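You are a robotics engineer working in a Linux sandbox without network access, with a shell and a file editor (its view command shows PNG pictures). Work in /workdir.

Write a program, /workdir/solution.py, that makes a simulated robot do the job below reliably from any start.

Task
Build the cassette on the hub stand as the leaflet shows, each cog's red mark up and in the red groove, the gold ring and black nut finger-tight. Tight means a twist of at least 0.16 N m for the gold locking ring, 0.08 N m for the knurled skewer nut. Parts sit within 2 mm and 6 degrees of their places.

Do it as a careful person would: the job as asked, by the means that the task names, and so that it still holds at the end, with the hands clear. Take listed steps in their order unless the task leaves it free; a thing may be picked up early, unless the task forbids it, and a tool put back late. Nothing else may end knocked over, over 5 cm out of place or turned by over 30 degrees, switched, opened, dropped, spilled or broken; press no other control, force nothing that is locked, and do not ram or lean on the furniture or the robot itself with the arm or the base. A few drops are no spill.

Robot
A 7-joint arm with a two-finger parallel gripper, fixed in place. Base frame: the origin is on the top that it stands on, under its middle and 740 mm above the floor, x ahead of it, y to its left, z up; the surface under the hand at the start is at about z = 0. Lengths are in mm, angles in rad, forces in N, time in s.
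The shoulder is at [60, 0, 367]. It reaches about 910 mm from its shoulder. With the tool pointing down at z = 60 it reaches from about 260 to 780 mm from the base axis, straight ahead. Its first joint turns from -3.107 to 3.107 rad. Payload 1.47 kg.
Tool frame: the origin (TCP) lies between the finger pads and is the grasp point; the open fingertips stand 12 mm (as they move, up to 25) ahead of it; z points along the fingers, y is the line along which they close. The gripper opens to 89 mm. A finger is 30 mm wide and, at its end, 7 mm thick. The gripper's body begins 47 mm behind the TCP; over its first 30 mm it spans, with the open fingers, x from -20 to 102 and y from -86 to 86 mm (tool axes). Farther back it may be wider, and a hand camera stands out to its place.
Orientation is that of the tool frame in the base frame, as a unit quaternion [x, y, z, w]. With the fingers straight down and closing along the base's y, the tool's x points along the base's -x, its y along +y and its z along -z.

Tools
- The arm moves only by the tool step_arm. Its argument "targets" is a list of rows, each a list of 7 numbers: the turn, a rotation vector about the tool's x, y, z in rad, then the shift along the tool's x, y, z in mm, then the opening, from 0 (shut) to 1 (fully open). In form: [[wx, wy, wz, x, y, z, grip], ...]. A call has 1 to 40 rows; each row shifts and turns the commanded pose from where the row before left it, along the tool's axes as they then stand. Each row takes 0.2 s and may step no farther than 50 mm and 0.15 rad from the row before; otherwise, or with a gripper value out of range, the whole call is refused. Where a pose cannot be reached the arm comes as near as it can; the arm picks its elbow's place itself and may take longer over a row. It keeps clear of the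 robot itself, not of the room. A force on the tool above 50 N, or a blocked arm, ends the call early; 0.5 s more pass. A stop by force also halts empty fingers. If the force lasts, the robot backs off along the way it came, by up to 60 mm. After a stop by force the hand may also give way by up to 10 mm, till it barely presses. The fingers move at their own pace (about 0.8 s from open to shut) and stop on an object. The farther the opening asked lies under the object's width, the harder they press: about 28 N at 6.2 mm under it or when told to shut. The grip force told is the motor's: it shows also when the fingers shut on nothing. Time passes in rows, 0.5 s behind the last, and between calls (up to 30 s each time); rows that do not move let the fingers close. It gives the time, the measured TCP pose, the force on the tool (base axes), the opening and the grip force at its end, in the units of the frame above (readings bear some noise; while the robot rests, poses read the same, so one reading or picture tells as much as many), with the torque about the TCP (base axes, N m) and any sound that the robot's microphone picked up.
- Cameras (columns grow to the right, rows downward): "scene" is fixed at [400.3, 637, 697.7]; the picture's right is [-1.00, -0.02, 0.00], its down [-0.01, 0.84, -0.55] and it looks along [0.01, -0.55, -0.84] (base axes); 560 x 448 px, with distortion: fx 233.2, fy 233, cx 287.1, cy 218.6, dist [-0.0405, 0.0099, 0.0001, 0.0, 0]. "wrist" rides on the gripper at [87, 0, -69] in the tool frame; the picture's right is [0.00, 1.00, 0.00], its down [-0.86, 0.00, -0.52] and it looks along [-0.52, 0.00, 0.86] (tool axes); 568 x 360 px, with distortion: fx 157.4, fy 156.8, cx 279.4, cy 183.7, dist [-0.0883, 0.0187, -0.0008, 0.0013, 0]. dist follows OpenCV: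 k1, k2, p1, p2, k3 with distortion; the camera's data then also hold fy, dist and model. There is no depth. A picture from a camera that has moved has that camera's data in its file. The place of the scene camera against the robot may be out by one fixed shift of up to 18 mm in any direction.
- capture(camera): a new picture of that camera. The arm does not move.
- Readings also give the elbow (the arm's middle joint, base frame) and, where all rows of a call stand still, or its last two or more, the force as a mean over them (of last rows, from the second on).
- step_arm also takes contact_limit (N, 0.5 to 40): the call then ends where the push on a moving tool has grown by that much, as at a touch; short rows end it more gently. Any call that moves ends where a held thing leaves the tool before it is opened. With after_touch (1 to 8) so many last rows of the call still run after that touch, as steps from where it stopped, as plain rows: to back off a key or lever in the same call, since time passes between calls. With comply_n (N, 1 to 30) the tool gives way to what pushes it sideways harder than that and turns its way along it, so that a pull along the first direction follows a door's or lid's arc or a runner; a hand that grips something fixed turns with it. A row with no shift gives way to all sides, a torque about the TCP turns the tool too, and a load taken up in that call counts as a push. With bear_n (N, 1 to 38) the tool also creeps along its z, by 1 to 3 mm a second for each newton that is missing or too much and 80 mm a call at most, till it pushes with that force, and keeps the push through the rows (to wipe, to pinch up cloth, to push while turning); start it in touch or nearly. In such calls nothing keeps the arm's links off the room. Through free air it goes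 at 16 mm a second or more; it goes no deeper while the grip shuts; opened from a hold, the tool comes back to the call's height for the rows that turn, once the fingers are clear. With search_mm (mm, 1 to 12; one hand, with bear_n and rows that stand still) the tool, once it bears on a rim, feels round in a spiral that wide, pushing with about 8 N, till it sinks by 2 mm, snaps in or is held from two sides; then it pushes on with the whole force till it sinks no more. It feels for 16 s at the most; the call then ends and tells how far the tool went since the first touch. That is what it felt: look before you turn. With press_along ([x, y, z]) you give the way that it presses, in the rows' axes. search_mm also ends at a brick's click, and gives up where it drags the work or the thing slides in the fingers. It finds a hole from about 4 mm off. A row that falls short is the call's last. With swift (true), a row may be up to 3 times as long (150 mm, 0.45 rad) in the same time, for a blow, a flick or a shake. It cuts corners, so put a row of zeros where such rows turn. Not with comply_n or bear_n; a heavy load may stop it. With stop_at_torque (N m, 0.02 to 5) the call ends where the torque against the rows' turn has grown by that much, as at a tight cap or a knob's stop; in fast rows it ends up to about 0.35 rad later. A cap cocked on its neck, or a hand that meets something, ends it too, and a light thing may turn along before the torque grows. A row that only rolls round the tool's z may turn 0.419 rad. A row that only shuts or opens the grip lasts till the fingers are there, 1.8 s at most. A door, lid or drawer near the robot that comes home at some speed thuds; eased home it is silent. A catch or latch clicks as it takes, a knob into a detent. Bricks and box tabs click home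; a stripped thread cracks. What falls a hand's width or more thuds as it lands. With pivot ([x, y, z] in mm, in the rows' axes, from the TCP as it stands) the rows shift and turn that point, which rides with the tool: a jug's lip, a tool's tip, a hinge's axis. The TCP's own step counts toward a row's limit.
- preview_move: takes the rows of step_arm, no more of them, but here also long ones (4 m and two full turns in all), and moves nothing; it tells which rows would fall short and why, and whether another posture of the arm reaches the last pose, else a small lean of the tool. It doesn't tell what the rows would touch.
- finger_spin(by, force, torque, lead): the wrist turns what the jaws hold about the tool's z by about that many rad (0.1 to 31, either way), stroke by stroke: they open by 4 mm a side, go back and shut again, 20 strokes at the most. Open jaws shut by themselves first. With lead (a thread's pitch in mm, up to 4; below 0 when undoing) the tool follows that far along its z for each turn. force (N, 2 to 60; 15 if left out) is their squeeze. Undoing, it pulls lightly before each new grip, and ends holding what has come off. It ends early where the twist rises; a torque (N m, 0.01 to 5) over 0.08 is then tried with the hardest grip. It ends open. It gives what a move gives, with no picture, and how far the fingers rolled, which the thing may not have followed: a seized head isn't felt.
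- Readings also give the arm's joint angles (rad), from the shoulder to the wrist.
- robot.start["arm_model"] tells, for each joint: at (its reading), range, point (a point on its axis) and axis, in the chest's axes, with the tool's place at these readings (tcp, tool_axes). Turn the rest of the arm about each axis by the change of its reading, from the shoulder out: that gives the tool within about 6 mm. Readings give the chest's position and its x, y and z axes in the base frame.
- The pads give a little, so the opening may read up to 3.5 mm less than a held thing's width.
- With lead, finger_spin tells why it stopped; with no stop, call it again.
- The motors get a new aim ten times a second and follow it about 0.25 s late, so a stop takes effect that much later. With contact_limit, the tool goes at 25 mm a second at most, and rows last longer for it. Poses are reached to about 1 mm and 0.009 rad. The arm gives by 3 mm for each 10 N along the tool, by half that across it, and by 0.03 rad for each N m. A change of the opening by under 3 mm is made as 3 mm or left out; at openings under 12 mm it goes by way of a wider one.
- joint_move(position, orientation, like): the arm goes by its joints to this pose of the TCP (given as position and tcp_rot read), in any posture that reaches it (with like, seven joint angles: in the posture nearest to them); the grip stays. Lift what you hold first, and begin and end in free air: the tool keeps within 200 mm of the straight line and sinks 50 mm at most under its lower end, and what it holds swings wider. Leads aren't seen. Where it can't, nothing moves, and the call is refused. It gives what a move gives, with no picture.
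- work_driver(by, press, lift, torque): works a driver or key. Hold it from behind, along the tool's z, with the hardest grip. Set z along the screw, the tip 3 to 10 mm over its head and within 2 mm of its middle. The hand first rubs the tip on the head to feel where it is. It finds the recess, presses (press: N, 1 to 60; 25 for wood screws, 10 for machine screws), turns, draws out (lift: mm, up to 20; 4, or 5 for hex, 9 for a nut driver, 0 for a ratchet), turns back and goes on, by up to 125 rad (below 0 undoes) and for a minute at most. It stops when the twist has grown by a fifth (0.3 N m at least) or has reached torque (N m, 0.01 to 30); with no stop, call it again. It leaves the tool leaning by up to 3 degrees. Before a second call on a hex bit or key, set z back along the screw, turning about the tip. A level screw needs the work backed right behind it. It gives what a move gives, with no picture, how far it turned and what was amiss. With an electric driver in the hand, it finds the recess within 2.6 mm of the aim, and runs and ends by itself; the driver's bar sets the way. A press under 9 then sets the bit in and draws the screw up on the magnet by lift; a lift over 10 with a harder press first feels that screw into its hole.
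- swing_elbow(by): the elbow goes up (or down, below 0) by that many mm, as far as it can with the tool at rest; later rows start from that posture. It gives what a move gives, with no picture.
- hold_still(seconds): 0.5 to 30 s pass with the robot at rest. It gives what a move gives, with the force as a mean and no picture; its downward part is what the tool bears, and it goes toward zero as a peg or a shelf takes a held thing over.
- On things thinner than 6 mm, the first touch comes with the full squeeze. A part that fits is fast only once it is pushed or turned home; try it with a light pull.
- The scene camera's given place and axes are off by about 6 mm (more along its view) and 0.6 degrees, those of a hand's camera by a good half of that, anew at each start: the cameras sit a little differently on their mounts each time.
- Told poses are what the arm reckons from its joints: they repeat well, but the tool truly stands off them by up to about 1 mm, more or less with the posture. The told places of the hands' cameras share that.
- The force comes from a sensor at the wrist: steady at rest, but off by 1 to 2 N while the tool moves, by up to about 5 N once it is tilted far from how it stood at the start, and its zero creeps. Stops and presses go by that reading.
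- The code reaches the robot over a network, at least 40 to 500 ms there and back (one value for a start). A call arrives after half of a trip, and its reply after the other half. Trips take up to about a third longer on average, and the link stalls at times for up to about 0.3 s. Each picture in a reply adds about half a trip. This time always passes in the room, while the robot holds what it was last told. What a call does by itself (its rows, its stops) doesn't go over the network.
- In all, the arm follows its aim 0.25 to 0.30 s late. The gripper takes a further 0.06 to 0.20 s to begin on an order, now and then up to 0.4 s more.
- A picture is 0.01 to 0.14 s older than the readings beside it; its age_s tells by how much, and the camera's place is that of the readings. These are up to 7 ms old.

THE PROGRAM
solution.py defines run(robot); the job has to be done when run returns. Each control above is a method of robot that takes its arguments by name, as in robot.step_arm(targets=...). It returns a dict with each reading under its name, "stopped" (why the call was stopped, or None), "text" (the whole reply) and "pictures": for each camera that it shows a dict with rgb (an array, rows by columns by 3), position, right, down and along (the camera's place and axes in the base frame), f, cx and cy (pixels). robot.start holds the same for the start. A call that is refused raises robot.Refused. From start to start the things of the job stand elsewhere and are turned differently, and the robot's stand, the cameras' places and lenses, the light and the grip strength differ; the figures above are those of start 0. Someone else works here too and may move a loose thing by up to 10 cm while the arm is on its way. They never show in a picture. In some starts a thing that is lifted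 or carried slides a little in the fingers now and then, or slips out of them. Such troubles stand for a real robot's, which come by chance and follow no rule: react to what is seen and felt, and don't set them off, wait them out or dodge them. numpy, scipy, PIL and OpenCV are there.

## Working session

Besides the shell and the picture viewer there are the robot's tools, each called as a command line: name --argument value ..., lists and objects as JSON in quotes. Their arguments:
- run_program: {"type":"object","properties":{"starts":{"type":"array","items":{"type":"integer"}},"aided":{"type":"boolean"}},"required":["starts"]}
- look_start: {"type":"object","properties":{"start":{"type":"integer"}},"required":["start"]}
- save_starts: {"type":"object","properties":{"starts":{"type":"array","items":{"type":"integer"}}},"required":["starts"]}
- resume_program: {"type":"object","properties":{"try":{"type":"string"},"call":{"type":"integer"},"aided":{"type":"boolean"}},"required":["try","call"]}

Start 0 reads:
time: 0.0
position: [116.2, 390.8, 368.9]
tcp_rot: [0.0, 1.0, 0.0, 0.0]
force: [0.2, 0.0, -0.1]
wrist_torque: [0.01, 0.04, 0.0]
finger_gap: 88.9
grasp_force: 0.0
joint angles: [1.302, -0.278, 0.113, 2.204, 0.033, 1.213, -1.742]
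elbow: [45.9, -26.9, 663.0]
chest position: [0.0, -0.0, 367.1]
chest axes: [[1.0, 0.0, 0.0], [0.0, 1.0, 0.0], [0.0, 0.0, 1.0]]
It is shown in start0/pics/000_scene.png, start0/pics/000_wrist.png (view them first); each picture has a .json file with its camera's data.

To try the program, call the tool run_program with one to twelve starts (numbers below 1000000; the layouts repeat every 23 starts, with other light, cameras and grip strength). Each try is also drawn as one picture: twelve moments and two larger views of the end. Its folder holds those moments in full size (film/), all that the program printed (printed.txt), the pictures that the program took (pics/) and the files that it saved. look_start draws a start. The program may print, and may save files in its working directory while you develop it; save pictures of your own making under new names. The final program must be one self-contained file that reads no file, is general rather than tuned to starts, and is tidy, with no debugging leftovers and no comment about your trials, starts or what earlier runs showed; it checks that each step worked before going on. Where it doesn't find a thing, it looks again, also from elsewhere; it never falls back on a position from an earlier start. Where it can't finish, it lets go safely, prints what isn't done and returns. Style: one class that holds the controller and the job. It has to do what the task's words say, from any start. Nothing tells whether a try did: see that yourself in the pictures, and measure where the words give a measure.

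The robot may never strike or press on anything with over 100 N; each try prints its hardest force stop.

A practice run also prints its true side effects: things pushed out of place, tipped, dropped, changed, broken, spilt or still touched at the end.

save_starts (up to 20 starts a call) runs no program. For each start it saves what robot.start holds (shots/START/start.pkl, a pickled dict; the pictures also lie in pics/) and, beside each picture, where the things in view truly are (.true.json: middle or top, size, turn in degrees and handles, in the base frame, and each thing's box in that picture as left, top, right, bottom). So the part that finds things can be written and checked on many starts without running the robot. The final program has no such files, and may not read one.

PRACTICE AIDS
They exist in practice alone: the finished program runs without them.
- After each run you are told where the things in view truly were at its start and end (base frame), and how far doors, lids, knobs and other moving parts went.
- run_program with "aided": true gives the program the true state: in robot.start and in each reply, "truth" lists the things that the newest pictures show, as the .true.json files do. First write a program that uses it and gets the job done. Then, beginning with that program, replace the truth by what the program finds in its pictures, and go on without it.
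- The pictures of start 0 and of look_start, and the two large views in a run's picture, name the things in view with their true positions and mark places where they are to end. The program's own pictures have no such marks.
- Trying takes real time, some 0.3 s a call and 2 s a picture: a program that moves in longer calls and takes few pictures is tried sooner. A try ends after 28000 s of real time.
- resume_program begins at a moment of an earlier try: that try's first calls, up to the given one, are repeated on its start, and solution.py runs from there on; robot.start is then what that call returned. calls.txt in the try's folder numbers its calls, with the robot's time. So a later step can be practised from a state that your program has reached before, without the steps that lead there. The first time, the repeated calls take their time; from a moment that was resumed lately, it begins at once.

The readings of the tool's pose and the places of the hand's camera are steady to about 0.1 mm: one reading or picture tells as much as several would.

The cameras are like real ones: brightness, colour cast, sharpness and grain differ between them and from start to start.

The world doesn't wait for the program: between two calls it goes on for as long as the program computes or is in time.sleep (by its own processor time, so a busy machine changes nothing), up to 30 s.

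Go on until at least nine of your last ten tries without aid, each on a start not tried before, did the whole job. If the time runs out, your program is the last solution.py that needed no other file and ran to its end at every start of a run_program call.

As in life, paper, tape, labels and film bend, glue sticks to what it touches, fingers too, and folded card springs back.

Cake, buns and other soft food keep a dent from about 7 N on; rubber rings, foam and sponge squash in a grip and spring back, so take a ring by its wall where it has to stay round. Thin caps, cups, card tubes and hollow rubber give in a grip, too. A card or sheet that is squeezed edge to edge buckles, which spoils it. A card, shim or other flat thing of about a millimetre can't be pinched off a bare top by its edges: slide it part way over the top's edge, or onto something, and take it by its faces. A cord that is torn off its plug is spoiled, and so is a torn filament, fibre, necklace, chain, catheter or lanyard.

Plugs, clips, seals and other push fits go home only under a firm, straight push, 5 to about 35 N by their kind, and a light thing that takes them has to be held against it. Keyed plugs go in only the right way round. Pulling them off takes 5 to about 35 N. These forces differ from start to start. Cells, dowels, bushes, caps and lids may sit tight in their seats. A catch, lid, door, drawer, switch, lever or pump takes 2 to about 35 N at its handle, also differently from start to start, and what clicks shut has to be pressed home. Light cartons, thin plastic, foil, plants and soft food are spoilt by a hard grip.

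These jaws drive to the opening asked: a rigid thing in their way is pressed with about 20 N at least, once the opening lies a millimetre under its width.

```bash
cd /workdir; ls -laR . | head -50; cat start0/pics/*.json; nproc; free -g; python3 -V
```

```text
.:
total 16
drwxr-xr-x  4 agent agent 4096 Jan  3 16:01 .
drwxr-xr-x 22 root  root  4096 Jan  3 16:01 ..
drwxr-xr-x  2 agent agent 4096 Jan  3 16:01 pics
drwxr-xr-x  3 agent agent 4096 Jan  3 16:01 start0

./pics:
total 8
drwxr-xr-x 2 agent agent 4096 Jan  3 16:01 .
drwxr-xr-x 4 agent agent 4096 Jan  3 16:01 ..

./start0:
total 12
drwxr-xr-x 3 agent agent 4096 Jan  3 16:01 .
drwxr-xr-x 4 agent agent 4096 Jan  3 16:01 ..
drwxr-xr-x 2 agent agent 4096 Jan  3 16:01 pics

./start0/pics:
total 680
drwxr-xr-x 2 agent agent   4096 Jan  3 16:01 .
drwxr-xr-x 3 agent agent   4096 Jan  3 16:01 ..
-rw-r--r-- 1 agent agent    271 Jan  1  1970 000_scene.json
-rw-r--r-- 1 agent agent 380365 Jan  1  1970 000_scene.png
-rw-r--r-- 1 agent agent    272 Jan  1  1970 000_wrist.json
-rw-r--r-- 1 agent agent 298577 Jan  1  1970 000_wrist.png
{"position": [400.3, 637.0, 697.7], "right": [-0.9998, -0.0177, 0.0], "down": [-0.0149, 0.8382, -0.5452], "along": [0.0097, -0.5451, -0.8383], "f": 233.2, "cx": 287.1, "cy": 218.6, "fy": 233.0, "dist": [-0.0405, 0.0099, 0.0001, 0.0, 0], "model": "radial", "age_s": 0.094}{"position": [28.0, 390.1, 438.5], "right": [0.0013, 1.0, -0.0009], "down": [0.8563, -0.0007, 0.5165], "along": [0.5165, -0.0014, -0.8563], "f": 157.4, "cx": 279.4, "cy": 183.7, "fy": 156.8, "dist": [-0.0883, 0.0187, -0.0008, 0.0013, 0], "model": "radial", "age_s": 0.108}2
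               total        used        free      shared  buff/cache   available
Mem:               3           0           3           0           0           3
Swap:              0           0           0
Python 3.13.15
```

View /workdir/start0/pics/000_scene.png

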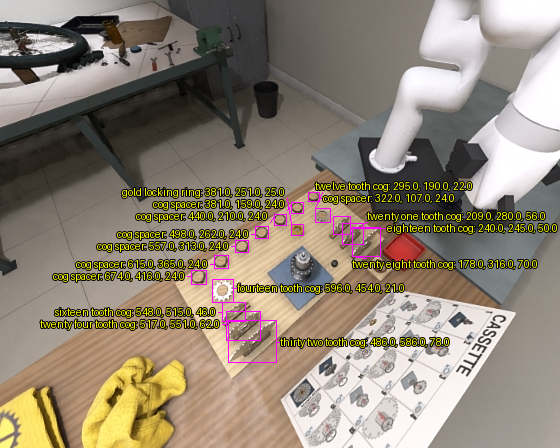

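View /workdir/start0/pics/000_wrist.png

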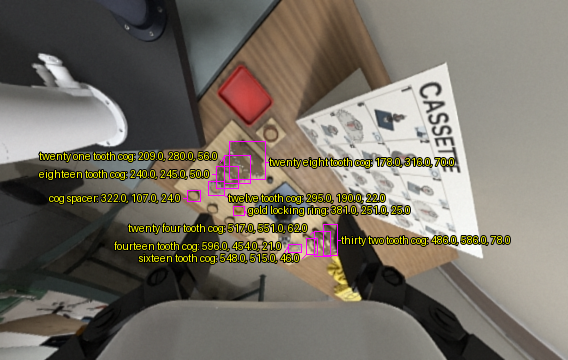

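save_starts --starts '[0,1,2,3,4,5,6,7,8,9,10,11]'

```text
shots/0: start.pkl, pics/000_scene.true.json, pics/000_wrist.true.json
shots/1: start.pkl, pics/000_scene.true.json, pics/000_wrist.true.json
shots/2: start.pkl, pics/000_scene.true.json, pics/000_wrist.true.json
shots/3: start.pkl, pics/000_scene.true.json, pics/000_wrist.true.json
shots/4: start.pkl, pics/000_scene.true.json, pics/000_wrist.true.json
shots/5: start.pkl, pics/000_scene.true.json, pics/000_wrist.true.json
shots/6: start.pkl, pics/000_scene.true.json, pics/000_wrist.true.json
shots/7: start.pkl, pics/000_scene.true.json, pics/000_wrist.true.json
shots/8: start.pkl, pics/000_scene.true.json, pics/000_wrist.true.json
shots/9: start.pkl, pics/000_scene.true.json, pics/000_wrist.true.json
shots/10: start.pkl, pics/000_scene.true.json, pics/000_wrist.true.json
shots/11: start.pkl, pics/000_scene.true.json, pics/000_wrist.true.json
```

look_start --start 1

```text
time: 0.0
position: [278.3, -293.8, 360.9]
tcp_rot: [0.0, 1.0, 0.0, 0.0]
force: [0.0, -0.4, 0.0]
wrist_torque: [0.06, -0.01, 0.0]
finger_gap: 88.8
grasp_force: 0.1
joint angles: [-1.028, -0.374, 0.084, 2.311, 0.033, 1.203, 2.18]
elbow: [34.0, 52.0, 658.8]
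chest position: [-0.1, -0.1, 367.1]
chest axes: [[1.0, 0.0004, 0.0], [-0.0004, 1.0, 0.0], [0.0, 0.0, 1.0]]
pictures: runs/002_start1/pics/000_scene.png, runs/002_start1/pics/000_wrist.png
```

```bash
cd /workdir; cat shots/0/pics/000_scene.true.json; echo; cat shots/0/pics/000_wrist.true.json | head -c 1500; python3 -c "
import pickle
s=pickle.load(open('shots/0/start.pkl','rb'))
for k,v in s.items():
    if k=='pictures':
        for c,p in v.items(): print(c,{a:(b if a!='rgb' else b.shape) for a,b in p.items()})
    else: print(k,v)
"; pip list 2>/dev/null
```

```text
{"time_s": 0.0, "things": [{"name": "cog spacer", "centre": [322.0, 107.0, 24.0], "size": [41.0, 41.0, 3.0], "yaw": 41.0, "tilt": 0, "foot_top_z": [22.0, 25.0], "box": [308, 192, 319, 201]}, {"name": "thirty two tooth cog", "centre": [486.0, 586.0, 78.0], "size": [133.0, 133.0, 2.0], "yaw": -139.0, "tilt": 90, "foot_top_z": [6.0, 150.0], "box": [228, 320, 276, 362]}, {"name": "cog spacer", "centre": [381.0, 159.0, 24.0], "size": [41.0, 41.0, 3.0], "yaw": 41.0, "tilt": 0, "foot_top_z": [22.0, 25.0], "box": [291, 202, 303, 213]}, {"name": "twenty eight tooth cog", "centre": [178.0, 316.0, 70.0], "size": [117.0, 117.0, 2.0], "yaw": -139.0, "tilt": 90, "foot_top_z": [7.0, 133.0], "box": [352, 227, 380, 256]}, {"name": "cog spacer", "centre": [440.0, 210.0, 24.0], "size": [41.0, 41.0, 3.0], "yaw": 41.0, "tilt": 0, "foot_top_z": [22.0, 25.0], "box": [274, 214, 286, 225]}, {"name": "twenty four tooth cog", "centre": [517.0, 551.0, 62.0], "size": [101.0, 101.0, 2.0], "yaw": -139.0, "tilt": 90, "foot_top_z": [8.0, 117.0], "box": [226, 311, 260, 340]}, {"name": "cog spacer", "centre": [498.0, 262.0, 24.0], "size": [41.0, 41.0, 3.0], "yaw": 41.0, "tilt": 0, "foot_top_z": [22.0, 25.0], "box": [255, 226, 268, 238]},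 {"name": "twenty one tooth cog", "centre": [209.0, 280.0, 56.0], "size": [89.0, 89.0, 2.0], "yaw": -139.0, "tilt": 90, "foot_top_z": [8.0, 104.0], "box": [342, 223, 363, 244]}, {"name": "cog spacer", "centre": [557.0, 313.0, 24.0], "size": [41.0, 41.0, 3.0], "yaw": 41.0, "tilt": 0, "foot_top_z": [22.0, 25.0], "box": [235, 240, 248, 252]}, {"name": "eighteen tooth cog", "centre": [240.0, 245.0, 50.0], "size": [77.0, 77.0, 2.0], "yaw": -139.0, "tilt": 90, "foot_top_z": [9.0, 92.0], "box": [333, 216, 350, 234]}, {"name": "cog spacer", "centre": [615.0, 365.0, 24.0], "size": [41.0, 41.0, 3.0], "yaw": 41.0, "tilt": 0, "foot_top_z": [22.0, 25.0], "box": [214, 255, 228, 268]}, {"name": "sixteen tooth cog", "centre": [548.0, 515.0, 46.0], "size": [68.0, 68.0, 2.0], "yaw": -139.0, "tilt": 90, "foot_top_z": [9.0, 83.0], "box": [222, 302, 245, 321]}, {"name": "cog spacer", "centre": [674.0, 416.0, 24.0], "size": [41.0, 41.0, 3.0], "yaw": 41.0, "tilt": 0, "foot_top_z": [22.0, 25.0], "box": [191, 270, 206, 284]}, {"name": "fourteen tooth cog", "centre": [596.0, 454.0, 21.0], "size": [60.0, 60.0, 2.0], "yaw": 16.0, "tilt": 0, "foot_top_z": [20.0, 22.0], "box": [212, 279, 233, 302]}, {"name": "twelve tooth cog", "centre": [295.0, 190.0, 22.0], "size": [52.0, 52.0, 5.0], "yaw": 81.0, "tilt": 0, "foot_top_z": [20.0, 25.0], "box": [315, 208, 330, 222]}, {"name": "gold locking ring", "centre": [381.0, 251.0, 25.0], "size": [39.0, 39.0, 10.0], "yaw": 41.0, "tilt": 0, "foot_top_z": [20.0, 30.0], "box": [291, 224, 303, 235]}]}
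{"time_s": 0.0, "things": [{"name": "cog spacer", "centre": [322.0, 107.0, 24.0], "size": [41.0, 41.0, 3.0], "yaw": 41.0, "tilt": 0, "foot_top_z": [22.0, 25.0], "box": [187, 190, 200, 201]}, {"name": "thirty two tooth cog", "centre": [486.0, 586.0, 78.0], "size": [133.0, 133.0, 2.0], "yaw": -139.0, "tilt": 90, "foot_top_z": [6.0, 150.0], "box": [323, 224, 337, 255]}, {"name": "cog spacer", "centre": [381.0, 159.0, 24.0], "size": [41.0, 41.0, 3.0], "yaw": 41.0, "tilt": 0, "foot_top_z": [22.0, 25.0]}, {"name": "twenty eight tooth cog", "centre": [178.0, 316.0, 70.0], "size": [117.0, 117.0, 2.0], "yaw": -139.0, "tilt": 90, "foot_top_z": [7.0, 133.0], "box": [229, 141, 265, 179]}, {"name": "cog spacer", "centre": [440.0, 210.0, 24.0], "size": [41.0, 41.0, 3.0], "yaw": 41.0, "tilt": 0, "foot_top_z": [22.0, 25.0]}, {"name": "twenty four tooth cog", "centre": [517.0, 551.0, 62.0], "size": [101.0, 101.0, 2.0], "yaw": -139.0, "tilt": 90, "foot_top_z": [8.0, 117.0], "box": [314, 231, 330, 256]}, {"name": "cog spacer", "centre": [498.0, 262.0, 24.0], "size": [41.0, 41.0, 3.0], "yaw": 41.0, "tilt": 0, "foot_top_z": [22.0, 25.0]}, {"name": "twenty one tooth cog", "centre": [209.0, 280.0, 56.0], "size": [89.0, 89.0, 2.0], "yaw": -139.0, "tilt": 90, "foot_top_z": [8.0, 104.0], "box": [224, 155, 250, 183]}, {"name": "cog spacer", "centre": [557.0, 313.0, 24.0], "size": [41.0, 41.0, 3.0], "yaw": 41.0, "tilt": 0, "foot_top_z": [22.0, 25.0]}, {"name": "eighteen tooth cog", "centre": [240.0, 245stopped None
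text time: 0.0
position: [116.2, 390.8, 368.9]
tcp_rot: [0.0, 1.0, 0.0, 0.0]
force: [0.2, 0.0, -0.1]
wrist_torque: [0.01, 0.04, 0.0]
finger_gap: 88.9
grasp_force: 0.0
joint angles: [1.302, -0.278, 0.113, 2.204, 0.033, 1.213, -1.742]
elbow: [45.9, -26.9, 663.0]
chest position: [0.0, -0.0, 367.1]
chest axes: [[1.0, 0.0, 0.0], [0.0, 1.0, 0.0], [0.0, 0.0, 1.0]]
time 0.0
position [116.2, 390.8, 368.9]
tcp_rot [0.0, 1.0, 0.0, 0.0]
force [0.2, 0.0, -0.1]
wrist_torque [0.01, 0.04, 0.0]
finger_gap 88.9
grasp_force 0.0
joint angles [1.302, -0.278, 0.113, 2.204, 0.033, 1.213, -1.742]
elbow [45.9, -26.9, 663.0]
chest position [0.0, -0.0, 367.1]
chest axes [[1.0, 0.0, 0.0], [0.0, 1.0, 0.0], [0.0, 0.0, 1.0]]
scene {'position': array([400.3, 637. , 697.7]), 'right': array([-0.9998, -0.0177,  0.    ]), 'down': array([-0.0149,  0.8382, -0.5452]), 'along': array([ 0.0097, -0.5451, -0.8383]), 'f': 233.2, 'cx': 287.1, 'cy': 218.6, 'fy': 233.0, 'dist': array([-0.0405,  0.0099,  0.0001,  0.    ,  0.    ]), 'model': 'radial', 'age_s': 0.094, 'rgb': (448, 560, 3)}
wrist {'position': array([ 28. , 390.1, 438.5]), 'right': array([ 1.3e-03,  1.0e+00, -9.0e-04]), 'down': array([ 8.563e-01, -7.000e-04,  5.165e-01]), 'along': array([ 0.5165, -0.0014, -0.8563]), 'f': 157.4, 'cx': 279.4, 'cy': 183.7, 'fy': 156.8, 'dist': array([-0.0883,  0.0187, -0.0008,  0.0013,  0.    ]), 'model': 'radial', 'age_s': 0.108, 'rgb': (360, 568, 3)}
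arm_model {'at': [1.30132, -0.27733, 0.11362, 2.20435, 0.03334, 1.21248, -1.74184], 'range': [[-3.05433, 3.05433], [-2.02458, 2.05949], [-3.05433, 3.05433], [-0.05236, 3.15905], [-3.05433, 3.05433], [-1.65806, 3.10669], [-3.05433, 3.05433]], 'point': [[60.0, 0.0, 0.0], [60.0, 0.0, 0.0], [38.6, -77.3, 281.8], [46.3, -27.4, 296.1], [103.2, 315.9, 248.8], [103.2, 315.9, 248.8], [116.2, 390.8, 151.8]], 'axis': [[0.0, 0.0, 1.0], [-0.9639, 0.2662, 0.0], [-0.0729, -0.264, 0.9618], [-0.9867, 0.1594, -0.031], [0.1601, 0.923, -0.35], [-0.9853, 0.171, 0.0002], [0.0, 0.0007, -1.0]], 'slides': [False, False, False, False, False, False, False], 'tcp': [116.2, 390.9, 2.0], 'tool_axes': [[-1.0, 0.0008, 0.0], [0.0008, 1.0, 0.0007], [0.0, 0.0007, -1.0]]}
```

View /workdir/runs/002_start1/pics/000_scene.png

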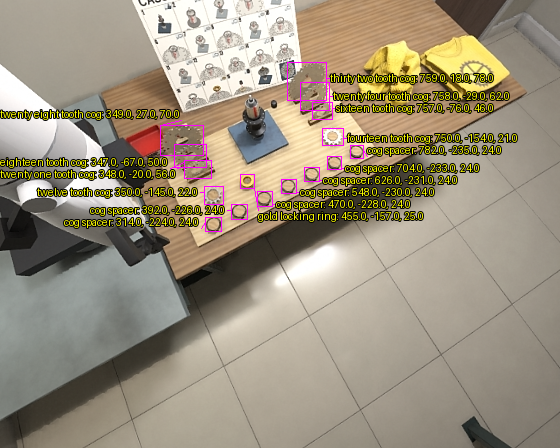

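View /workdir/runs/002_start1/pics/000_wrist.png

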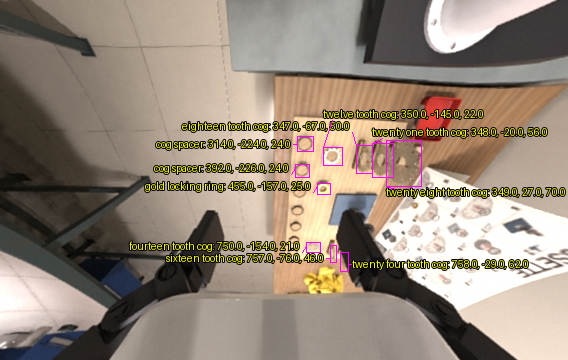

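save_starts --starts '[12,13,14,15,16,17,18,19,20,21,22]'

```text
shots/12: start.pkl, pics/000_scene.true.json, pics/000_wrist.true.json
shots/13: start.pkl, pics/000_scene.true.json, pics/000_wrist.true.json
shots/14: start.pkl, pics/000_scene.true.json, pics/000_wrist.true.json
shots/15: start.pkl, pics/000_scene.true.json, pics/000_wrist.true.json
shots/16: start.pkl, pics/000_scene.true.json, pics/000_wrist.true.json
shots/17: start.pkl, pics/000_scene.true.json, pics/000_wrist.true.json
shots/18: start.pkl, pics/000_scene.true.json, pics/000_wrist.true.json
shots/19: start.pkl, pics/000_scene.true.json, pics/000_wrist.true.json
shots/20: start.pkl, pics/000_scene.true.json, pics/000_wrist.true.json
shots/21: start.pkl, pics/000_scene.true.json, pics/000_wrist.true.json
shots/22: start.pkl, pics/000_scene.true.json, pics/000_wrist.true.json
```

```bash
cd /workdir; mkdir -p tmp; cat > tmp/m.py <<'E'
import pickle,cv2,numpy as np,json,sys
for g in range(2):
  ims=[]
  for i in range(g*6,g*6+6):
    s=pickle.load(open(f'shots/{i}/start.pkl','rb'))
    ims.append(s['pictures']['scene']['rgb'])
  m=np.vstack([np.hstack(ims[:3]),np.hstack(ims[3:])])
  cv2.imwrite(f'tmp/sc{g}.png',m[:,:,::-1])
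E
python3 tmp/m.py; python3 -c "import numpy,scipy,cv2,PIL;print(numpy.__version__,scipy.__version__,cv2.__version__)"; python3 -c "import matplotlib"; which gcc g++
```

```text
2.3.5 1.16.1 4.12.0Traceback (most recent call last):
  File "<string>", line 1, in <module>
    import matplotlib
ModuleNotFoundError: No module named 'matplotlib'
which: no gcc in (/usr/local/sbin:/usr/local/bin:/usr/sbin:/usr/bin:/sbin:/bin)
which: no g++ in (/usr/local/sbin:/usr/local/bin:/usr/sbin:/usr/bin:/sbin:/bin)
```

View /workdir/tmp/sc0.png

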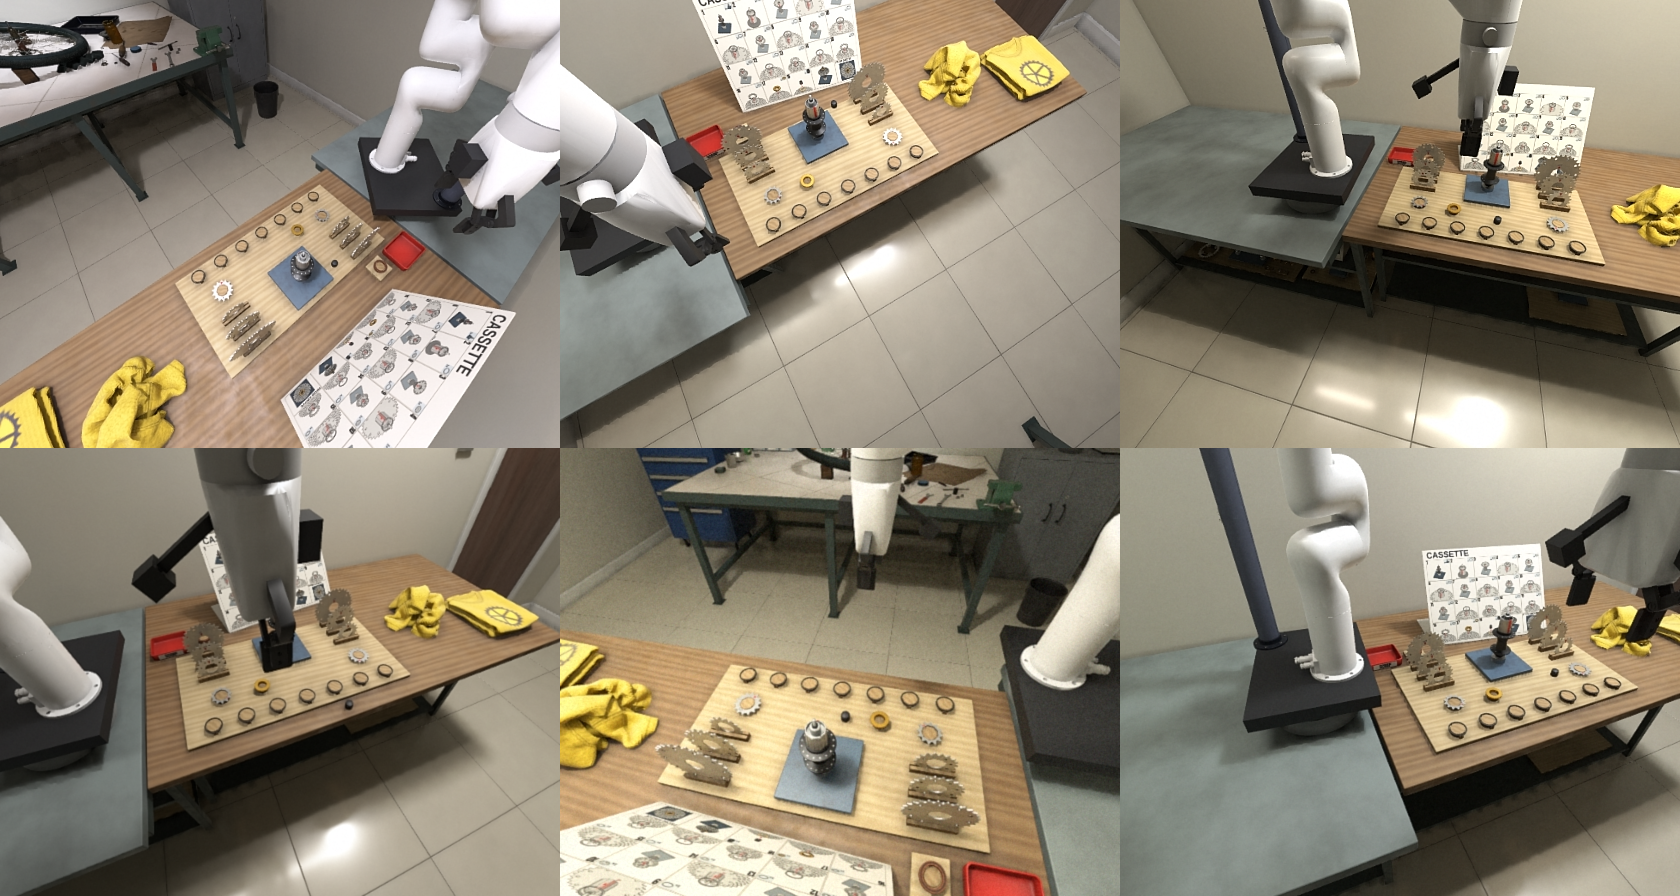

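View /workdir/tmp/sc1.png

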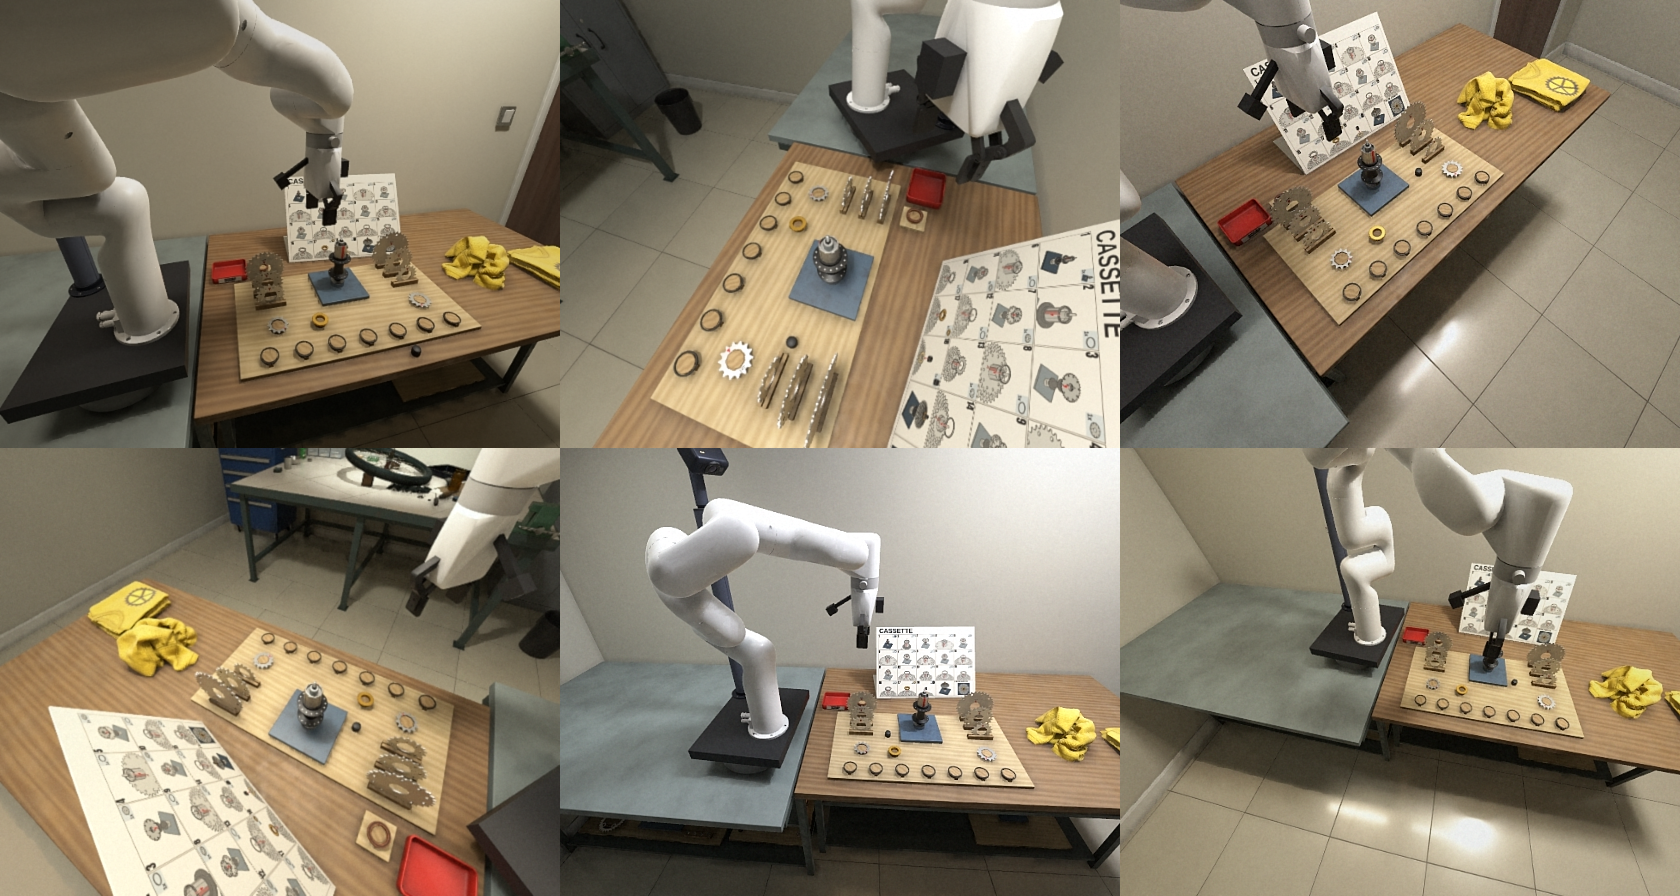

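```bash
cd /workdir; cat > tmp/t.py <<'E'
import json,numpy as np,pickle
for i in range(23):
    T=json.load(open(f'shots/{i}/pics/000_scene.true.json'))['things']
    s=pickle.load(open(f'shots/{i}/start.pkl','rb'))
    sp=np.array([t['centre'] for t in T if t['name']=='cog spacer'])
    c=sp.mean(0); d=sp[-1]-sp[0]; a=np.arctan2(d[1],d[0])
    R=np.array([[np.cos(a),np.sin(a),0],[-np.sin(a),np.cos(a),0],[0,0,1]])
    print(i,len(sp),'c',c.round(0),'ang',np.degrees(a).round(1),'tcp',s['position'],'chest',s['chest position'], 'p0',s['arm_model']['point'][0], 'f',s['pictures']['wrist']['f'],s['pictures']['wrist']['rgb'].shape,s['pictures']['scene']['f'],s['pictures']['scene']['rgb'].shape)
    print('   ',' '.join(f"{t['name'].replace(' tooth cog','').replace('twenty ','2').replace('cog spacer','s')[:7]}:{(R@(np.array(t['centre'])-c)).round(0).astype(int).tolist()}y{int(round((t['yaw']-np.degrees(a)+180)%360-180))}" for t in T if t['name']!='cog spacer'))
E
python3 tmp/t.py
```

```text
0 7 c [498. 262.  24.] ang 41.3 tcp [116.2, 390.8, 368.9] chest [0.0, -0.0, 367.1] p0 [60.0, 0.0, 0.0] f 157.4 (360, 568, 3) 233.2 (448, 560, 3)
    thirty :[205, 252, 54]y180 2eight:[-205, 252, 46]y180 2four:[205, 205, 38]y180 2one:[-205, 204, 32]y180 eightee:[-205, 158, 26]y180 sixteen:[205, 157, 22]y180 fourtee:[200, 80, -3]y-25 twelve:[-200, 80, -2]y40 gold lo:[-95, 69, 1]y0
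1 7 c [ 548. -230.   24.] ang -1.3 tcp [278.3, -293.8, 360.9] chest [-0.1, -0.1, 367.1] p0 [60.0, 0.0, 0.0] f 157.4 (360, 568, 3) 251.2 (448, 560, 3)
    thirty :[205, 252, 54]y-180 2eight:[-205, 252, 46]y-180 2four:[205, 205, 38]y-180 2one:[-205, 205, 32]y-180 eightee:[-205, 158, 26]y-180 sixteen:[205, 158, 22]y-180 fourtee:[200, 80, -3]y-25 twelve:[-200, 80, -2]y40 gold lo:[-95, 70, 1]y0
2 7 c [ 529. -122.   24.] ang -3.9 tcp [433.8, -161.9, 309.4] chest [-0.1, -0.1, 366.9] p0 [60.0, 0.0, 0.0] f 157.4 (360, 568, 3) 257.5 (448, 560, 3)
    thirty :[206, 252, 54]y180 2eight:[-204, 252, 46]y180 2four:[205, 204, 38]y180 2one:[-205, 205, 32]y180 eightee:[-205, 158, 26]y180 sixteen:[205, 157, 22]y180 fourtee:[201, 80, -3]y-25 twelve:[-199, 80, -2]y40 gold lo:[-94, 71, 1]y0
3 7 c [ 575. -113.   24.] ang 3.1 tcp [453.6, -246.8, 352.8] chest [-0.0, 0.0, 367.0] p0 [60.0, 0.0, 0.0] f 157.4 (360, 568, 3) 260.2 (448, 560, 3)
    thirty :[206, 252, 54]y180 2eight:[-205, 252, 46]y180 2four:[205, 205, 38]y180 2one:[-204, 205, 32]y180 eightee:[-205, 158, 26]y180 sixteen:[206, 158, 22]y180 fourtee:[201, 80, -3]y-25 twelve:[-200, 80, -2]y40 gold lo:[-95, 71, 1]y0
4 7 c [500.  91.  24.] ang 1.6 tcp [462.7, 4.2, 280.8] chest [-0.0, 0.3, 367.0] p0 [60.0, 0.0, 0.0] f 157.4 (360, 568, 3) 285.6 (448, 560, 3)
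    thirty :[205, 252, 54]y-180 2eight:[-204, 252, 46]y-180 2four:[206, 205, 38]y-180 2one:[-204, 205, 32]y-180 eightee:[-205, 158, 26]y-180 sixteen:[205, 158, 22]y-180 fourtee:[200, 80, -3]y-25 twelve:[-200, 80, -2]y40 gold lo:[-95, 70, 1]y0
5 7 c [ 524. -184.   24.] ang 3.9 tcp [383.8, -359.0, 366.3] chest [-0.1, 0.1, 366.9] p0 [60.0, 0.0, 0.0] f 157.4 (360, 568, 3) 305.0 (448, 560, 3)
    thirty :[205, 251, 54]y-180 2eight:[-205, 251, 46]y-180 2four:[205, 205, 38]y-180 2one:[-205, 204, 32]y-180 eightee:[-205, 158, 26]y-180 sixteen:[205, 158, 22]y-180 fourtee:[200, 80, -3]y-25 twelve:[-200, 80, -2]y40 gold lo:[-95, 70, 1]y0
6 7 c [ 532. -117.   24.] ang -4.8 tcp [461.3, 35.4, 287.6] chest [0.2, -0.1, 367.0] p0 [60.0, 0.0, 0.0] f 157.4 (360, 568, 3) 264.7 (448, 560, 3)
    thirty :[205, 252, 54]y180 2eight:[-205, 252, 46]y180 2four:[205, 205, 38]y180 2one:[-205, 205, 32]y180 eightee:[-205, 158, 26]y180 sixteen:[205, 158, 22]y180 fourtee:[200, 81, -3]y-25 twelve:[-200, 80, -2]y40 gold lo:[-95, 70, 1]y0
7 7 c [485. 318.  24.] ang 49.8 tcp [177.7, 453.2, 319.8] chest [0.1, 0.1, 367.1] p0 [60.0, 0.0, 0.0] f 157.4 (360, 568, 3) 256.0 (448, 560, 3)
    thirty :[205, 251, 54]y-180 2eight:[-205, 251, 46]y-180 2four:[205, 205, 38]y-180 2one:[-205, 204, 32]y-180 eightee:[-205, 158, 26]y-180 sixteen:[205, 158, 22]y-180 fourtee:[200, 81, -3]y-25 twelve:[-200, 80, -2]y40 gold lo:[-95, 70, 1]y0
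8 7 c [ 557. -257.   24.] ang -3.9 tcp [458.0, -68.7, 319.1] chest [0.2, -0.2, 367.1] p0 [60.0, 0.0, 0.0] f 157.4 (360, 568, 3) 310.7 (448, 560, 3)
    thirty :[205, 252, 54]y180 2eight:[-205, 252, 46]y180 2four:[205, 205, 38]y180 2one:[-205, 205, 32]y180 eightee:[-205, 158, 26]y180 sixteen:[205, 158, 22]y180 fourtee:[200, 80, -3]y-25 twelve:[-200, 80, -2]y40 gold lo:[-95, 70, 1]y0
9 7 c [546. 212.  24.] ang 38.0 tcp [446.5, 118.9, 281.8] chest [-0.0, 0.1, 366.9] p0 [60.0, 0.0, 0.0] f 157.4 (360, 568, 3) 237.2 (448, 560, 3)
    thirty :[204, 252, 54]y-180 2eight:[-205, 251, 46]y-180 2four:[204, 205, 38]y-180 2one:[-205, 204, 32]y-180 eightee:[-205, 157, 26]y-180 sixteen:[204, 158, 22]y-180 fourtee:[199, 80, -3]y-25 twelve:[-200, 79, -2]y40 gold lo:[-96, 70, 1]y0
10 7 c [562. -50.  24.] ang 3.2 tcp [346.1, 126.3, 367.9] chest [0.1, 0.1, 367.0] p0 [60.0, 0.0, 0.0] f 157.4 (360, 568, 3) 276.6 (448, 560, 3)
    thirty :[206, 252, 54]y180 2eight:[-205, 252, 46]y180 2four:[205, 205, 38]y180 2one:[-205, 205, 32]y180 eightee:[-205, 158, 26]y180 sixteen:[205, 158, 22]y180 fourtee:[200, 80, -3]y-25 twelve:[-200, 80, -2]y40 gold lo:[-95, 70, 1]y0
11 7 c [ 548. -173.   24.] ang 4.4 tcp [468.8, -201.6, 352.1] chest [0.1, 0.2, 367.0] p0 [60.0, 0.0, 0.0] f 157.4 (360, 568, 3) 226.7 (448, 560, 3)
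    thirty :[206, 252, 54]y180 2eight:[-204, 252, 46]y180 2four:[205, 205, 38]y180 2one:[-205, 205, 32]y180 eightee:[-205, 158, 26]y180 sixteen:[206, 158, 22]y180 fourtee:[201, 80, -3]y-25 twelve:[-200, 81, -2]y40 gold lo:[-95, 71, 1]y0
12 7 c [558. -62.  24.] ang 0.2 tcp [452.4, 270.8, 368.7] chest [-0.0, -0.1, 367.1] p0 [60.0, 0.0, 0.0] f 157.4 (360, 568, 3) 249.8 (448, 560, 3)
    thirty :[205, 251, 54]y180 2eight:[-205, 252, 46]y180 2four:[205, 204, 38]y180 2one:[-205, 205, 32]y180 eightee:[-205, 158, 26]y180 sixteen:[205, 157, 22]y180 fourtee:[199, 80, -3]y-25 twelve:[-201, 80, -2]y40 gold lo:[-96, 70, 1]y0
13 7 c [ 528. -148.   24.] ang -5.8 tcp [351.5, -224.9, 298.5] chest [-0.0, 0.0, 367.0] p0 [60.0, 0.0, 0.0] f 157.4 (360, 568, 3) 285.8 (448, 560, 3)
    thirty :[205, 252, 54]y180 2eight:[-205, 251, 46]y180 2four:[204, 205, 38]y180 2one:[-206, 205, 32]y180 eightee:[-205, 158, 26]y180 sixteen:[205, 158, 22]y180 fourtee:[200, 80, -3]y-25 twelve:[-200, 80, -2]y40 gold lo:[-96, 70, 1]y0
14 6 c [574.  58.  24.] ang 40.5 tcp [283.0, 251.0, 318.1] chest [0.0, -0.1, 367.1] p0 [60.0, 0.0, 0.0] f 157.4 (360, 568, 3) 307.0 (448, 560, 3)
    thirty :[244, 252, 54]y179 2eight:[-166, 252, 46]y179 2four:[244, 204, 38]y179 2one:[-166, 205, 32]y179 eightee:[-166, 159, 26]y179 sixteen:[244, 157, 22]y179 fourtee:[239, 80, -3]y-26 twelve:[-160, 80, -2]y39 gold lo:[-56, 70, 1]y-1 knurled:[-56, 262, -2]y-17
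15 7 c [567. -88.  24.] ang -1.6 tcp [442.2, -137.2, 347.5] chest [0.1, 0.1, 367.1] p0 [60.0, 0.0, 0.0] f 157.4 (360, 568, 3) 228.8 (448, 560, 3)
    thirty :[205, 252, 54]y180 2eight:[-205, 252, 46]y180 2four:[204, 204, 38]y180 2one:[-206, 205, 32]y180 eightee:[-205, 158, 26]y180 sixteen:[205, 157, 22]y180 fourtee:[200, 80, -3]y-25 twelve:[-200, 80, -2]y40 gold lo:[-95, 70, 1]y0
16 7 c [520. -76.  24.] ang 6.3 tcp [332.1, -250.4, 290.0] chest [0.1, -0.0, 367.1] p0 [60.0, 0.0, 0.0] f 157.4 (360, 568, 3) 290.1 (448, 560, 3)
    thirty :[205, 252, 54]y180 2eight:[-205, 252, 46]y180 2four:[205, 205, 38]y180 2one:[-206, 204, 32]y180 eightee:[-205, 158, 26]y180 sixteen:[205, 158, 22]y180 fourtee:[200, 80, -3]y-25 twelve:[-200, 80, -2]y40 gold lo:[-96, 70, 1]y0
17 7 c [534. 137.  24.] ang 39.3 tcp [356.1, 356.4, 320.4] chest [0.0, -0.1, 367.2] p0 [60.0, 0.0, 0.0] f 157.4 (360, 568, 3) 310.7 (448, 560, 3)
    thirty :[206, 252, 54]y180 2eight:[-205, 252, 46]y180 2four:[205, 205, 38]y180 2one:[-205, 205, 32]y180 eightee:[-206, 158, 26]y180 sixteen:[205, 158, 22]y180 fourtee:[200, 80, -3]y-25 twelve:[-201, 80, -2]y40 gold lo:[-95, 70, 1]y0
18 7 c [ 581. -169.   24.] ang 3.1 tcp [457.2, 72.3, 368.7] chest [-0.1, -0.1, 366.9] p0 [60.0, 0.0, 0.0] f 157.4 (360, 568, 3) 266.4 (448, 560, 3)
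    thirty :[205, 251, 54]y180 2eight:[-205, 252, 46]y180 2four:[206, 205, 38]y180 2one:[-205, 205, 32]y180 eightee:[-205, 158, 26]y180 sixteen:[205, 158, 22]y180 fourtee:[200, 80, -3]y-25 twelve:[-200, 81, -2]y40 gold lo:[-95, 70, 1]y0
19 7 c [ 536. -222.   24.] ang 1.2 tcp [341.6, -316.3, 313.9] chest [-0.0, 0.1, 367.1] p0 [60.0, 0.0, 0.0] f 157.4 (360, 568, 3) 300.1 (448, 560, 3)
    thirty :[205, 252, 54]y180 2eight:[-205, 251, 46]y180 2four:[205, 205, 38]y180 2one:[-205, 204, 32]y180 eightee:[-205, 157, 26]y180 sixteen:[205, 158, 22]y180 fourtee:[200, 80, -3]y-25 twelve:[-200, 80, -2]y40 gold lo:[-95, 70, 1]y0
20 7 c [ 537. -188.   24.] ang -1.8 tcp [452.1, -99.6, 278.4] chest [0.1, 0.0, 366.9] p0 [60.0, 0.0, 0.0] f 157.4 (360, 568, 3) 311.6 (448, 560, 3)
    thirty :[206, 251, 54]y180 2eight:[-204, 252, 46]y180 2four:[205, 204, 38]y180 2one:[-205, 205, 32]y180 eightee:[-204, 158, 26]y180 sixteen:[206, 157, 22]y180 fourtee:[200, 80, -3]y-25 twelve:[-200, 80, -2]y40 gold lo:[-94, 70, 1]y0
21 7 c [516. 225.  24.] ang 38.9 tcp [188.7, 367.8, 318.3] chest [0.0, -0.1, 367.0] p0 [60.0, 0.0, 0.0] f 157.4 (360, 568, 3) 239.6 (448, 560, 3)
    thirty :[206, 252, 54]y-180 2eight:[-205, 251, 46]y-180 2four:[205, 205, 38]y-180 2one:[-205, 204, 32]y-180 eightee:[-205, 158, 26]y-180 sixteen:[206, 158, 22]y-180 fourtee:[200, 80, -3]y-25 twelve:[-199, 80, -2]y40 gold lo:[-94, 70, 1]y0
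22 7 c [ 541. -184.   24.] ang -4.3 tcp [271.9, -307.6, 301.6] chest [0.1, 0.1, 367.0] p0 [60.0, 0.0, 0.0] f 157.4 (360, 568, 3) 237.0 (448, 560, 3)
    thirty :[205, 252, 54]y-180 2eight:[-206, 252, 46]y-180 2four:[205, 205, 38]y-180 2one:[-205, 205, 32]y-180 eightee:[-206, 158, 26]y-180 sixteen:[205, 157, 22]y-180 fourtee:[200, 80, -3]y-25 twelve:[-200, 80, -2]y40 gold lo:[-95, 70, 1]y0
```

```bash
cd /workdir; mkdir -p dev; cat > dev/base.py <<'E'
import numpy as np, cv2, pickle
from scipy.spatial.transform import Rotation as Rot
CAM=np.array([87.,0,-69])
def unit(v):
    v=np.asarray(v,float); return v/np.linalg.norm(v)
def rz(a): return Rot.from_rotvec([0,0,a]).as_matrix()
class Base:
    def __init__(s,robot):
        s.r=robot; s.take(robot.start); s.g=1.0; s.n=0
        T=robot.start.get('truth')
        s.truth=T
    def take(s,o):
        s.o=o; s.p=np.array(o['position'],float); s.R=Rot.from_quat(o['tcp_rot']).as_matrix(); return o
    def board(s):
        T=s.truth
        if isinstance(T,dict):
            print(T.keys()); T=T.get('things') or T.get('scene')
        sp=np.array([t['centre'] for t in T if t['name']=='cog spacer'])
        c=sp.mean(0); d=sp[-1]-sp[0]; a=np.arctan2(d[1],d[0])
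        s.B=rz(a); s.c=np.array([c[0],c[1],0])
    def W(s,p): return s.c+s.B@np.array(p,float)
    def rows(s,p,R,step=45,rot=0.14,g=None,p0=None,R0=None):
        p0=s.p if p0 is None else p0; R0=s.R if R0 is None else R0
        w=Rot.from_matrix(R0.T@R).as_rotvec()
        n=max(1,int(np.ceil(max(np.linalg.norm(p-p0)/step,np.linalg.norm(w)/rot))))
        out=[]; Rk=R0
        for k in range(n):
            out.append(list(w/n)+list(Rk.T@(p-p0)/n)+[s.g if g is None else g])
            Rk=Rk@Rot.from_rotvec(w/n).as_matrix()
        return [[float(x) for x in r] for r in out]
    def go(s,p,R=None,**kw):
        R=s.R if R is None else R
        rk={k:kw.pop(k) for k in ('step','rot') if k in kw}
        rows=s.rows(np.array(p,float),R,**rk)
        for i in range(0,len(rows),40):
            o=s.take(s.r.step_arm(targets=rows[i:i+40],**kw))
            if o['stopped']: break
        print('go',np.round(p,1),'->',s.p,'err',(s.p-p).round(2),Rot.from_matrix(s.R@R.T).as_rotvec().round(4),'F',o['force'],'stop',o['stopped'],'q',o['joint angles'],list(o.get('pictures',{})))
        return o
    def snap(s,name,cam='wrist'):
        o=s.r.capture(camera=cam); pic=o['pictures'][cam]
        pickle.dump(dict(pic=pic,p=s.p,R=s.R,B=s.B,c=s.c,truth=o.get('truth')),open(f'{name}.pkl','wb'))
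        cv2.imwrite(f'{name}.png',pic['rgb'][:,:,::-1])
        return pic
    def tool(s,z,x):
        z=unit(z); x=np.array(x,float); x=unit(x-z*(x@z)); return s.B@np.c_[x,np.cross(z,x),z]
    def look(s,campos,along,up):
        a=unit(along); u=np.array(up,float); u=unit(u-a*(u@a))
        z=0.856*a-0.517*(-u)*1.0
        x=-0.517*a+0.856*u
        z=0.856*a+0.517*u
        R=s.tool(z,x)
        return s.W(campos)-R@CAM,R
E
cat > dev/e1.py <<'E'
def run(robot):
    s=Base(robot); print(type(s.truth)); s.board()
    print(robot.start['text'])
    D=s.tool([0,0,-1],[-1,0,0])
    s.go(s.W([0,100,330]),D); print(s.o['text']); s.snap('a0')
    D=s.tool([0,0,-1],[0,-1,0])
    s.go(s.W([0,200,300]),D); s.snap('a1')
    s.go(s.W([0,200,200]),D); s.snap('a2')
    s.go(s.W([-100,200,200]),D); s.snap('a3')
    s.go(s.W([100,200,200]),D); s.snap('a4')
    s.go(s.W([0,100,200]),D); s.snap('a5')
    s.go(s.W([0,100,100]),D); s.snap('a6')
    s.snap('s0','scene')
E
cat dev/base.py dev/e1.py > solution.py
```

```text
(no output)
```

run_program --starts '[1]' --aided true

```text
start 1: the program ran to its end; ended at 15 s after 15 calls; force stops 0; side effects: none; picture: runs/004_start1/film.png
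truly, at the start (base frame, mm): cog spacer middle [314.0, -224.0, 24.0], turned -1.0 degrees; thirty two tooth cog middle [759.0, 18.0, 78.0], turned 179.0 degrees; cog spacer middle [392.0, -226.0, 24.0], turned -1.0 degrees; twenty eight tooth cog middle [349.0, 27.0, 70.0], turned 179.0 degrees; cog spacer middle [470.0, -228.0, 24.0], turned -1.0 degrees; twenty four tooth cog middle [758.0, -29.0, 62.0], turned 179.0 degrees; cog spacer middle [548.0, -230.0, 24.0], turned -1.0 degrees; twenty one tooth cog middle [348.0, -20.0, 56.0], turned 179.0 degrees; cog spacer middle [626.0, -231.0, 24.0], turned -1.0 degrees; eighteen tooth cog middle [347.0, -67.0, 50.0], turned 179.0 degrees; cog spacer middle [704.0, -233.0, 24.0], turned -1.0 degrees; sixteen tooth cog middle [757.0, -76.0, 46.0], turned 179.0 degrees; cog spacer middle [782.0, -235.0, 24.0], turned -1.0 degrees; fourteen tooth cog middle [750.0, -154.0, 21.0], turned -26.0 degrees; twelve tooth cog middle [350.0, -145.0, 22.0], turned 39.0 degrees; gold locking ring middle [455.0, -157.0, 25.0], turned -1.0 degrees
truly, at the end (base frame, mm): cog spacer middle [314.0, -224.0, 24.0], turned -1.0 degrees; thirty two tooth cog middle [759.0, 18.0, 79.0], turned 179.0 degrees; cog spacer middle [392.0, -226.0, 24.0], turned -1.0 degrees; twenty eight tooth cog middle [349.0, 27.0, 70.0], turned 179.0 degrees; cog spacer middle [470.0, -228.0, 24.0], turned -1.0 degrees; twenty four tooth cog middle [758.0, -29.0, 62.0], turned 179.0 degrees; cog spacer middle [548.0, -230.0, 24.0], turned -1.0 degrees; twenty one tooth cog middle [348.0, -20.0, 56.0], turned 179.0 degrees; cog spacer middle [626.0, -231.0, 24.0], turned -1.0 degrees; eighteen tooth cog middle [347.0, -67.0, 50.0], turned 179.0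 degrees; cog spacer middle [704.0, -233.0, 24.0], turned -1.0 degrees; sixteen tooth cog middle [757.0, -76.0, 46.0], turned 179.0 degrees; cog spacer middle [782.0, -235.0, 24.0], turned -1.0 degrees; fourteen tooth cog middle [750.0, -154.0, 21.0], turned -26.0 degrees; twelve tooth cog middle [350.0, -145.0, 22.0], turned 39.0 degrees; gold locking ring middle [455.0, -157.0, 25.0], turned -1.0 degrees
<class 'list'>
time: 0.0
position: [278.3, -293.8, 360.9]
tcp_rot: [0.0, 1.0, 0.0, 0.0]
force: [0.0, -0.4, 0.0]
wrist_torque: [0.06, -0.01, 0.0]
finger_gap: 88.8
grasp_force: 0.1
joint angles: [-1.028, -0.374, 0.084, 2.311, 0.033, 1.203, 2.18]
elbow: [34.0, 52.0, 658.8]
chest position: [-0.1, -0.1, 367.1]
chest axes: [[1.0, 0.0004, 0.0], [-0.0004, 1.0, 0.0], [0.0, 0.0, 1.0]]
go [ 550.3 -129.6  330. ] -> [ 549.7 -130.9  329.7] err [-0.65 -1.3  -0.3 ] [-0.0019  0.006   0.0055] F [-0.2, -0.1, 0.0] stop None q [-0.721, 0.141, 0.489, 1.88, -0.075, 1.141, 2.955] []
time: 3.0
position: [549.7, -130.9, 329.7]
tcp_rot: [0.009, 1.0, -0.001, -0.003]
force: [-0.2, -0.1, 0.0]
wrist_torque: [0.01, -0.04, -0.01]
finger_gap: 88.8
grasp_force: 0.0
joint angles: [-0.721, 0.141, 0.489, 1.88, -0.075, 1.141, 2.955]
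elbow: [141.8, -39.1, 651.1]
joints allow a turn about the tool's z of: [0.0, -6.283]
chest position: [-0.1, -0.1, 367.1]
chest axes: [[1.0, 0.0, 0.0], [0.0, 1.0, 0.0], [0.0, 0.0, 1.0]]
go [552.7 -29.6 300. ] -> [553.5 -29.  300.4] err [0.8  0.63 0.4 ] [ 0.0014 -0.0014 -0.0076] F [0.0, -0.2, 0.4] stop None q [-0.649, 0.129, 0.614, 1.993, -0.084, 1.044, 1.602] []
go [552.7 -29.6 200. ] -> [552.3 -29.3 200.3] err [-0.4   0.33  0.3 ] [ 0.0028 -0.      0.0009] F [0.0, -0.2, 0.1] stop None q [-0.681, 0.309, 0.646, 2.114, -0.257, 0.794, 1.717] []
go [452.7 -27.3 200. ] -> [454.2 -27.  199.5] err [ 1.47  0.28 -0.5 ] [ 0.0014 -0.0014 -0.002 ] F [0.0, -0.1, 0.1] stop None q [-0.759, -0.049, 0.691, 2.491, 0.052, 0.688, 1.485] []
go [652.7 -32.  200. ] -> [652.7 -31.  199.3] err [ 0.03  0.98 -0.7 ] [-0.0015 -0.0042  0.0009] F [-0.5, 0.2, 0.6] stop None q [-0.513, 0.621, 0.565, 1.662, -0.391, 0.97, 1.785] []
go [ 550.3 -129.6  200. ] -> [ 550.2 -130.3  200.8] err [-0.15 -0.7   0.8 ] [ 0.      0.     -0.0005] F [-0.3, -0.2, -0.2] stop None q [-0.838, 0.346, 0.609, 2.058, -0.269, 0.815, 1.525] []
go [ 550.3 -129.6  100. ] -> [ 549.9 -129.2   99.9] err [-0.45  0.4  -0.1 ] [0.     0.0028 0.0009] F [-0.1, 0.0, 0.2] stop None q [-0.749, 0.567, 0.49, 2.075, -0.463, 0.606, 1.658] []
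```

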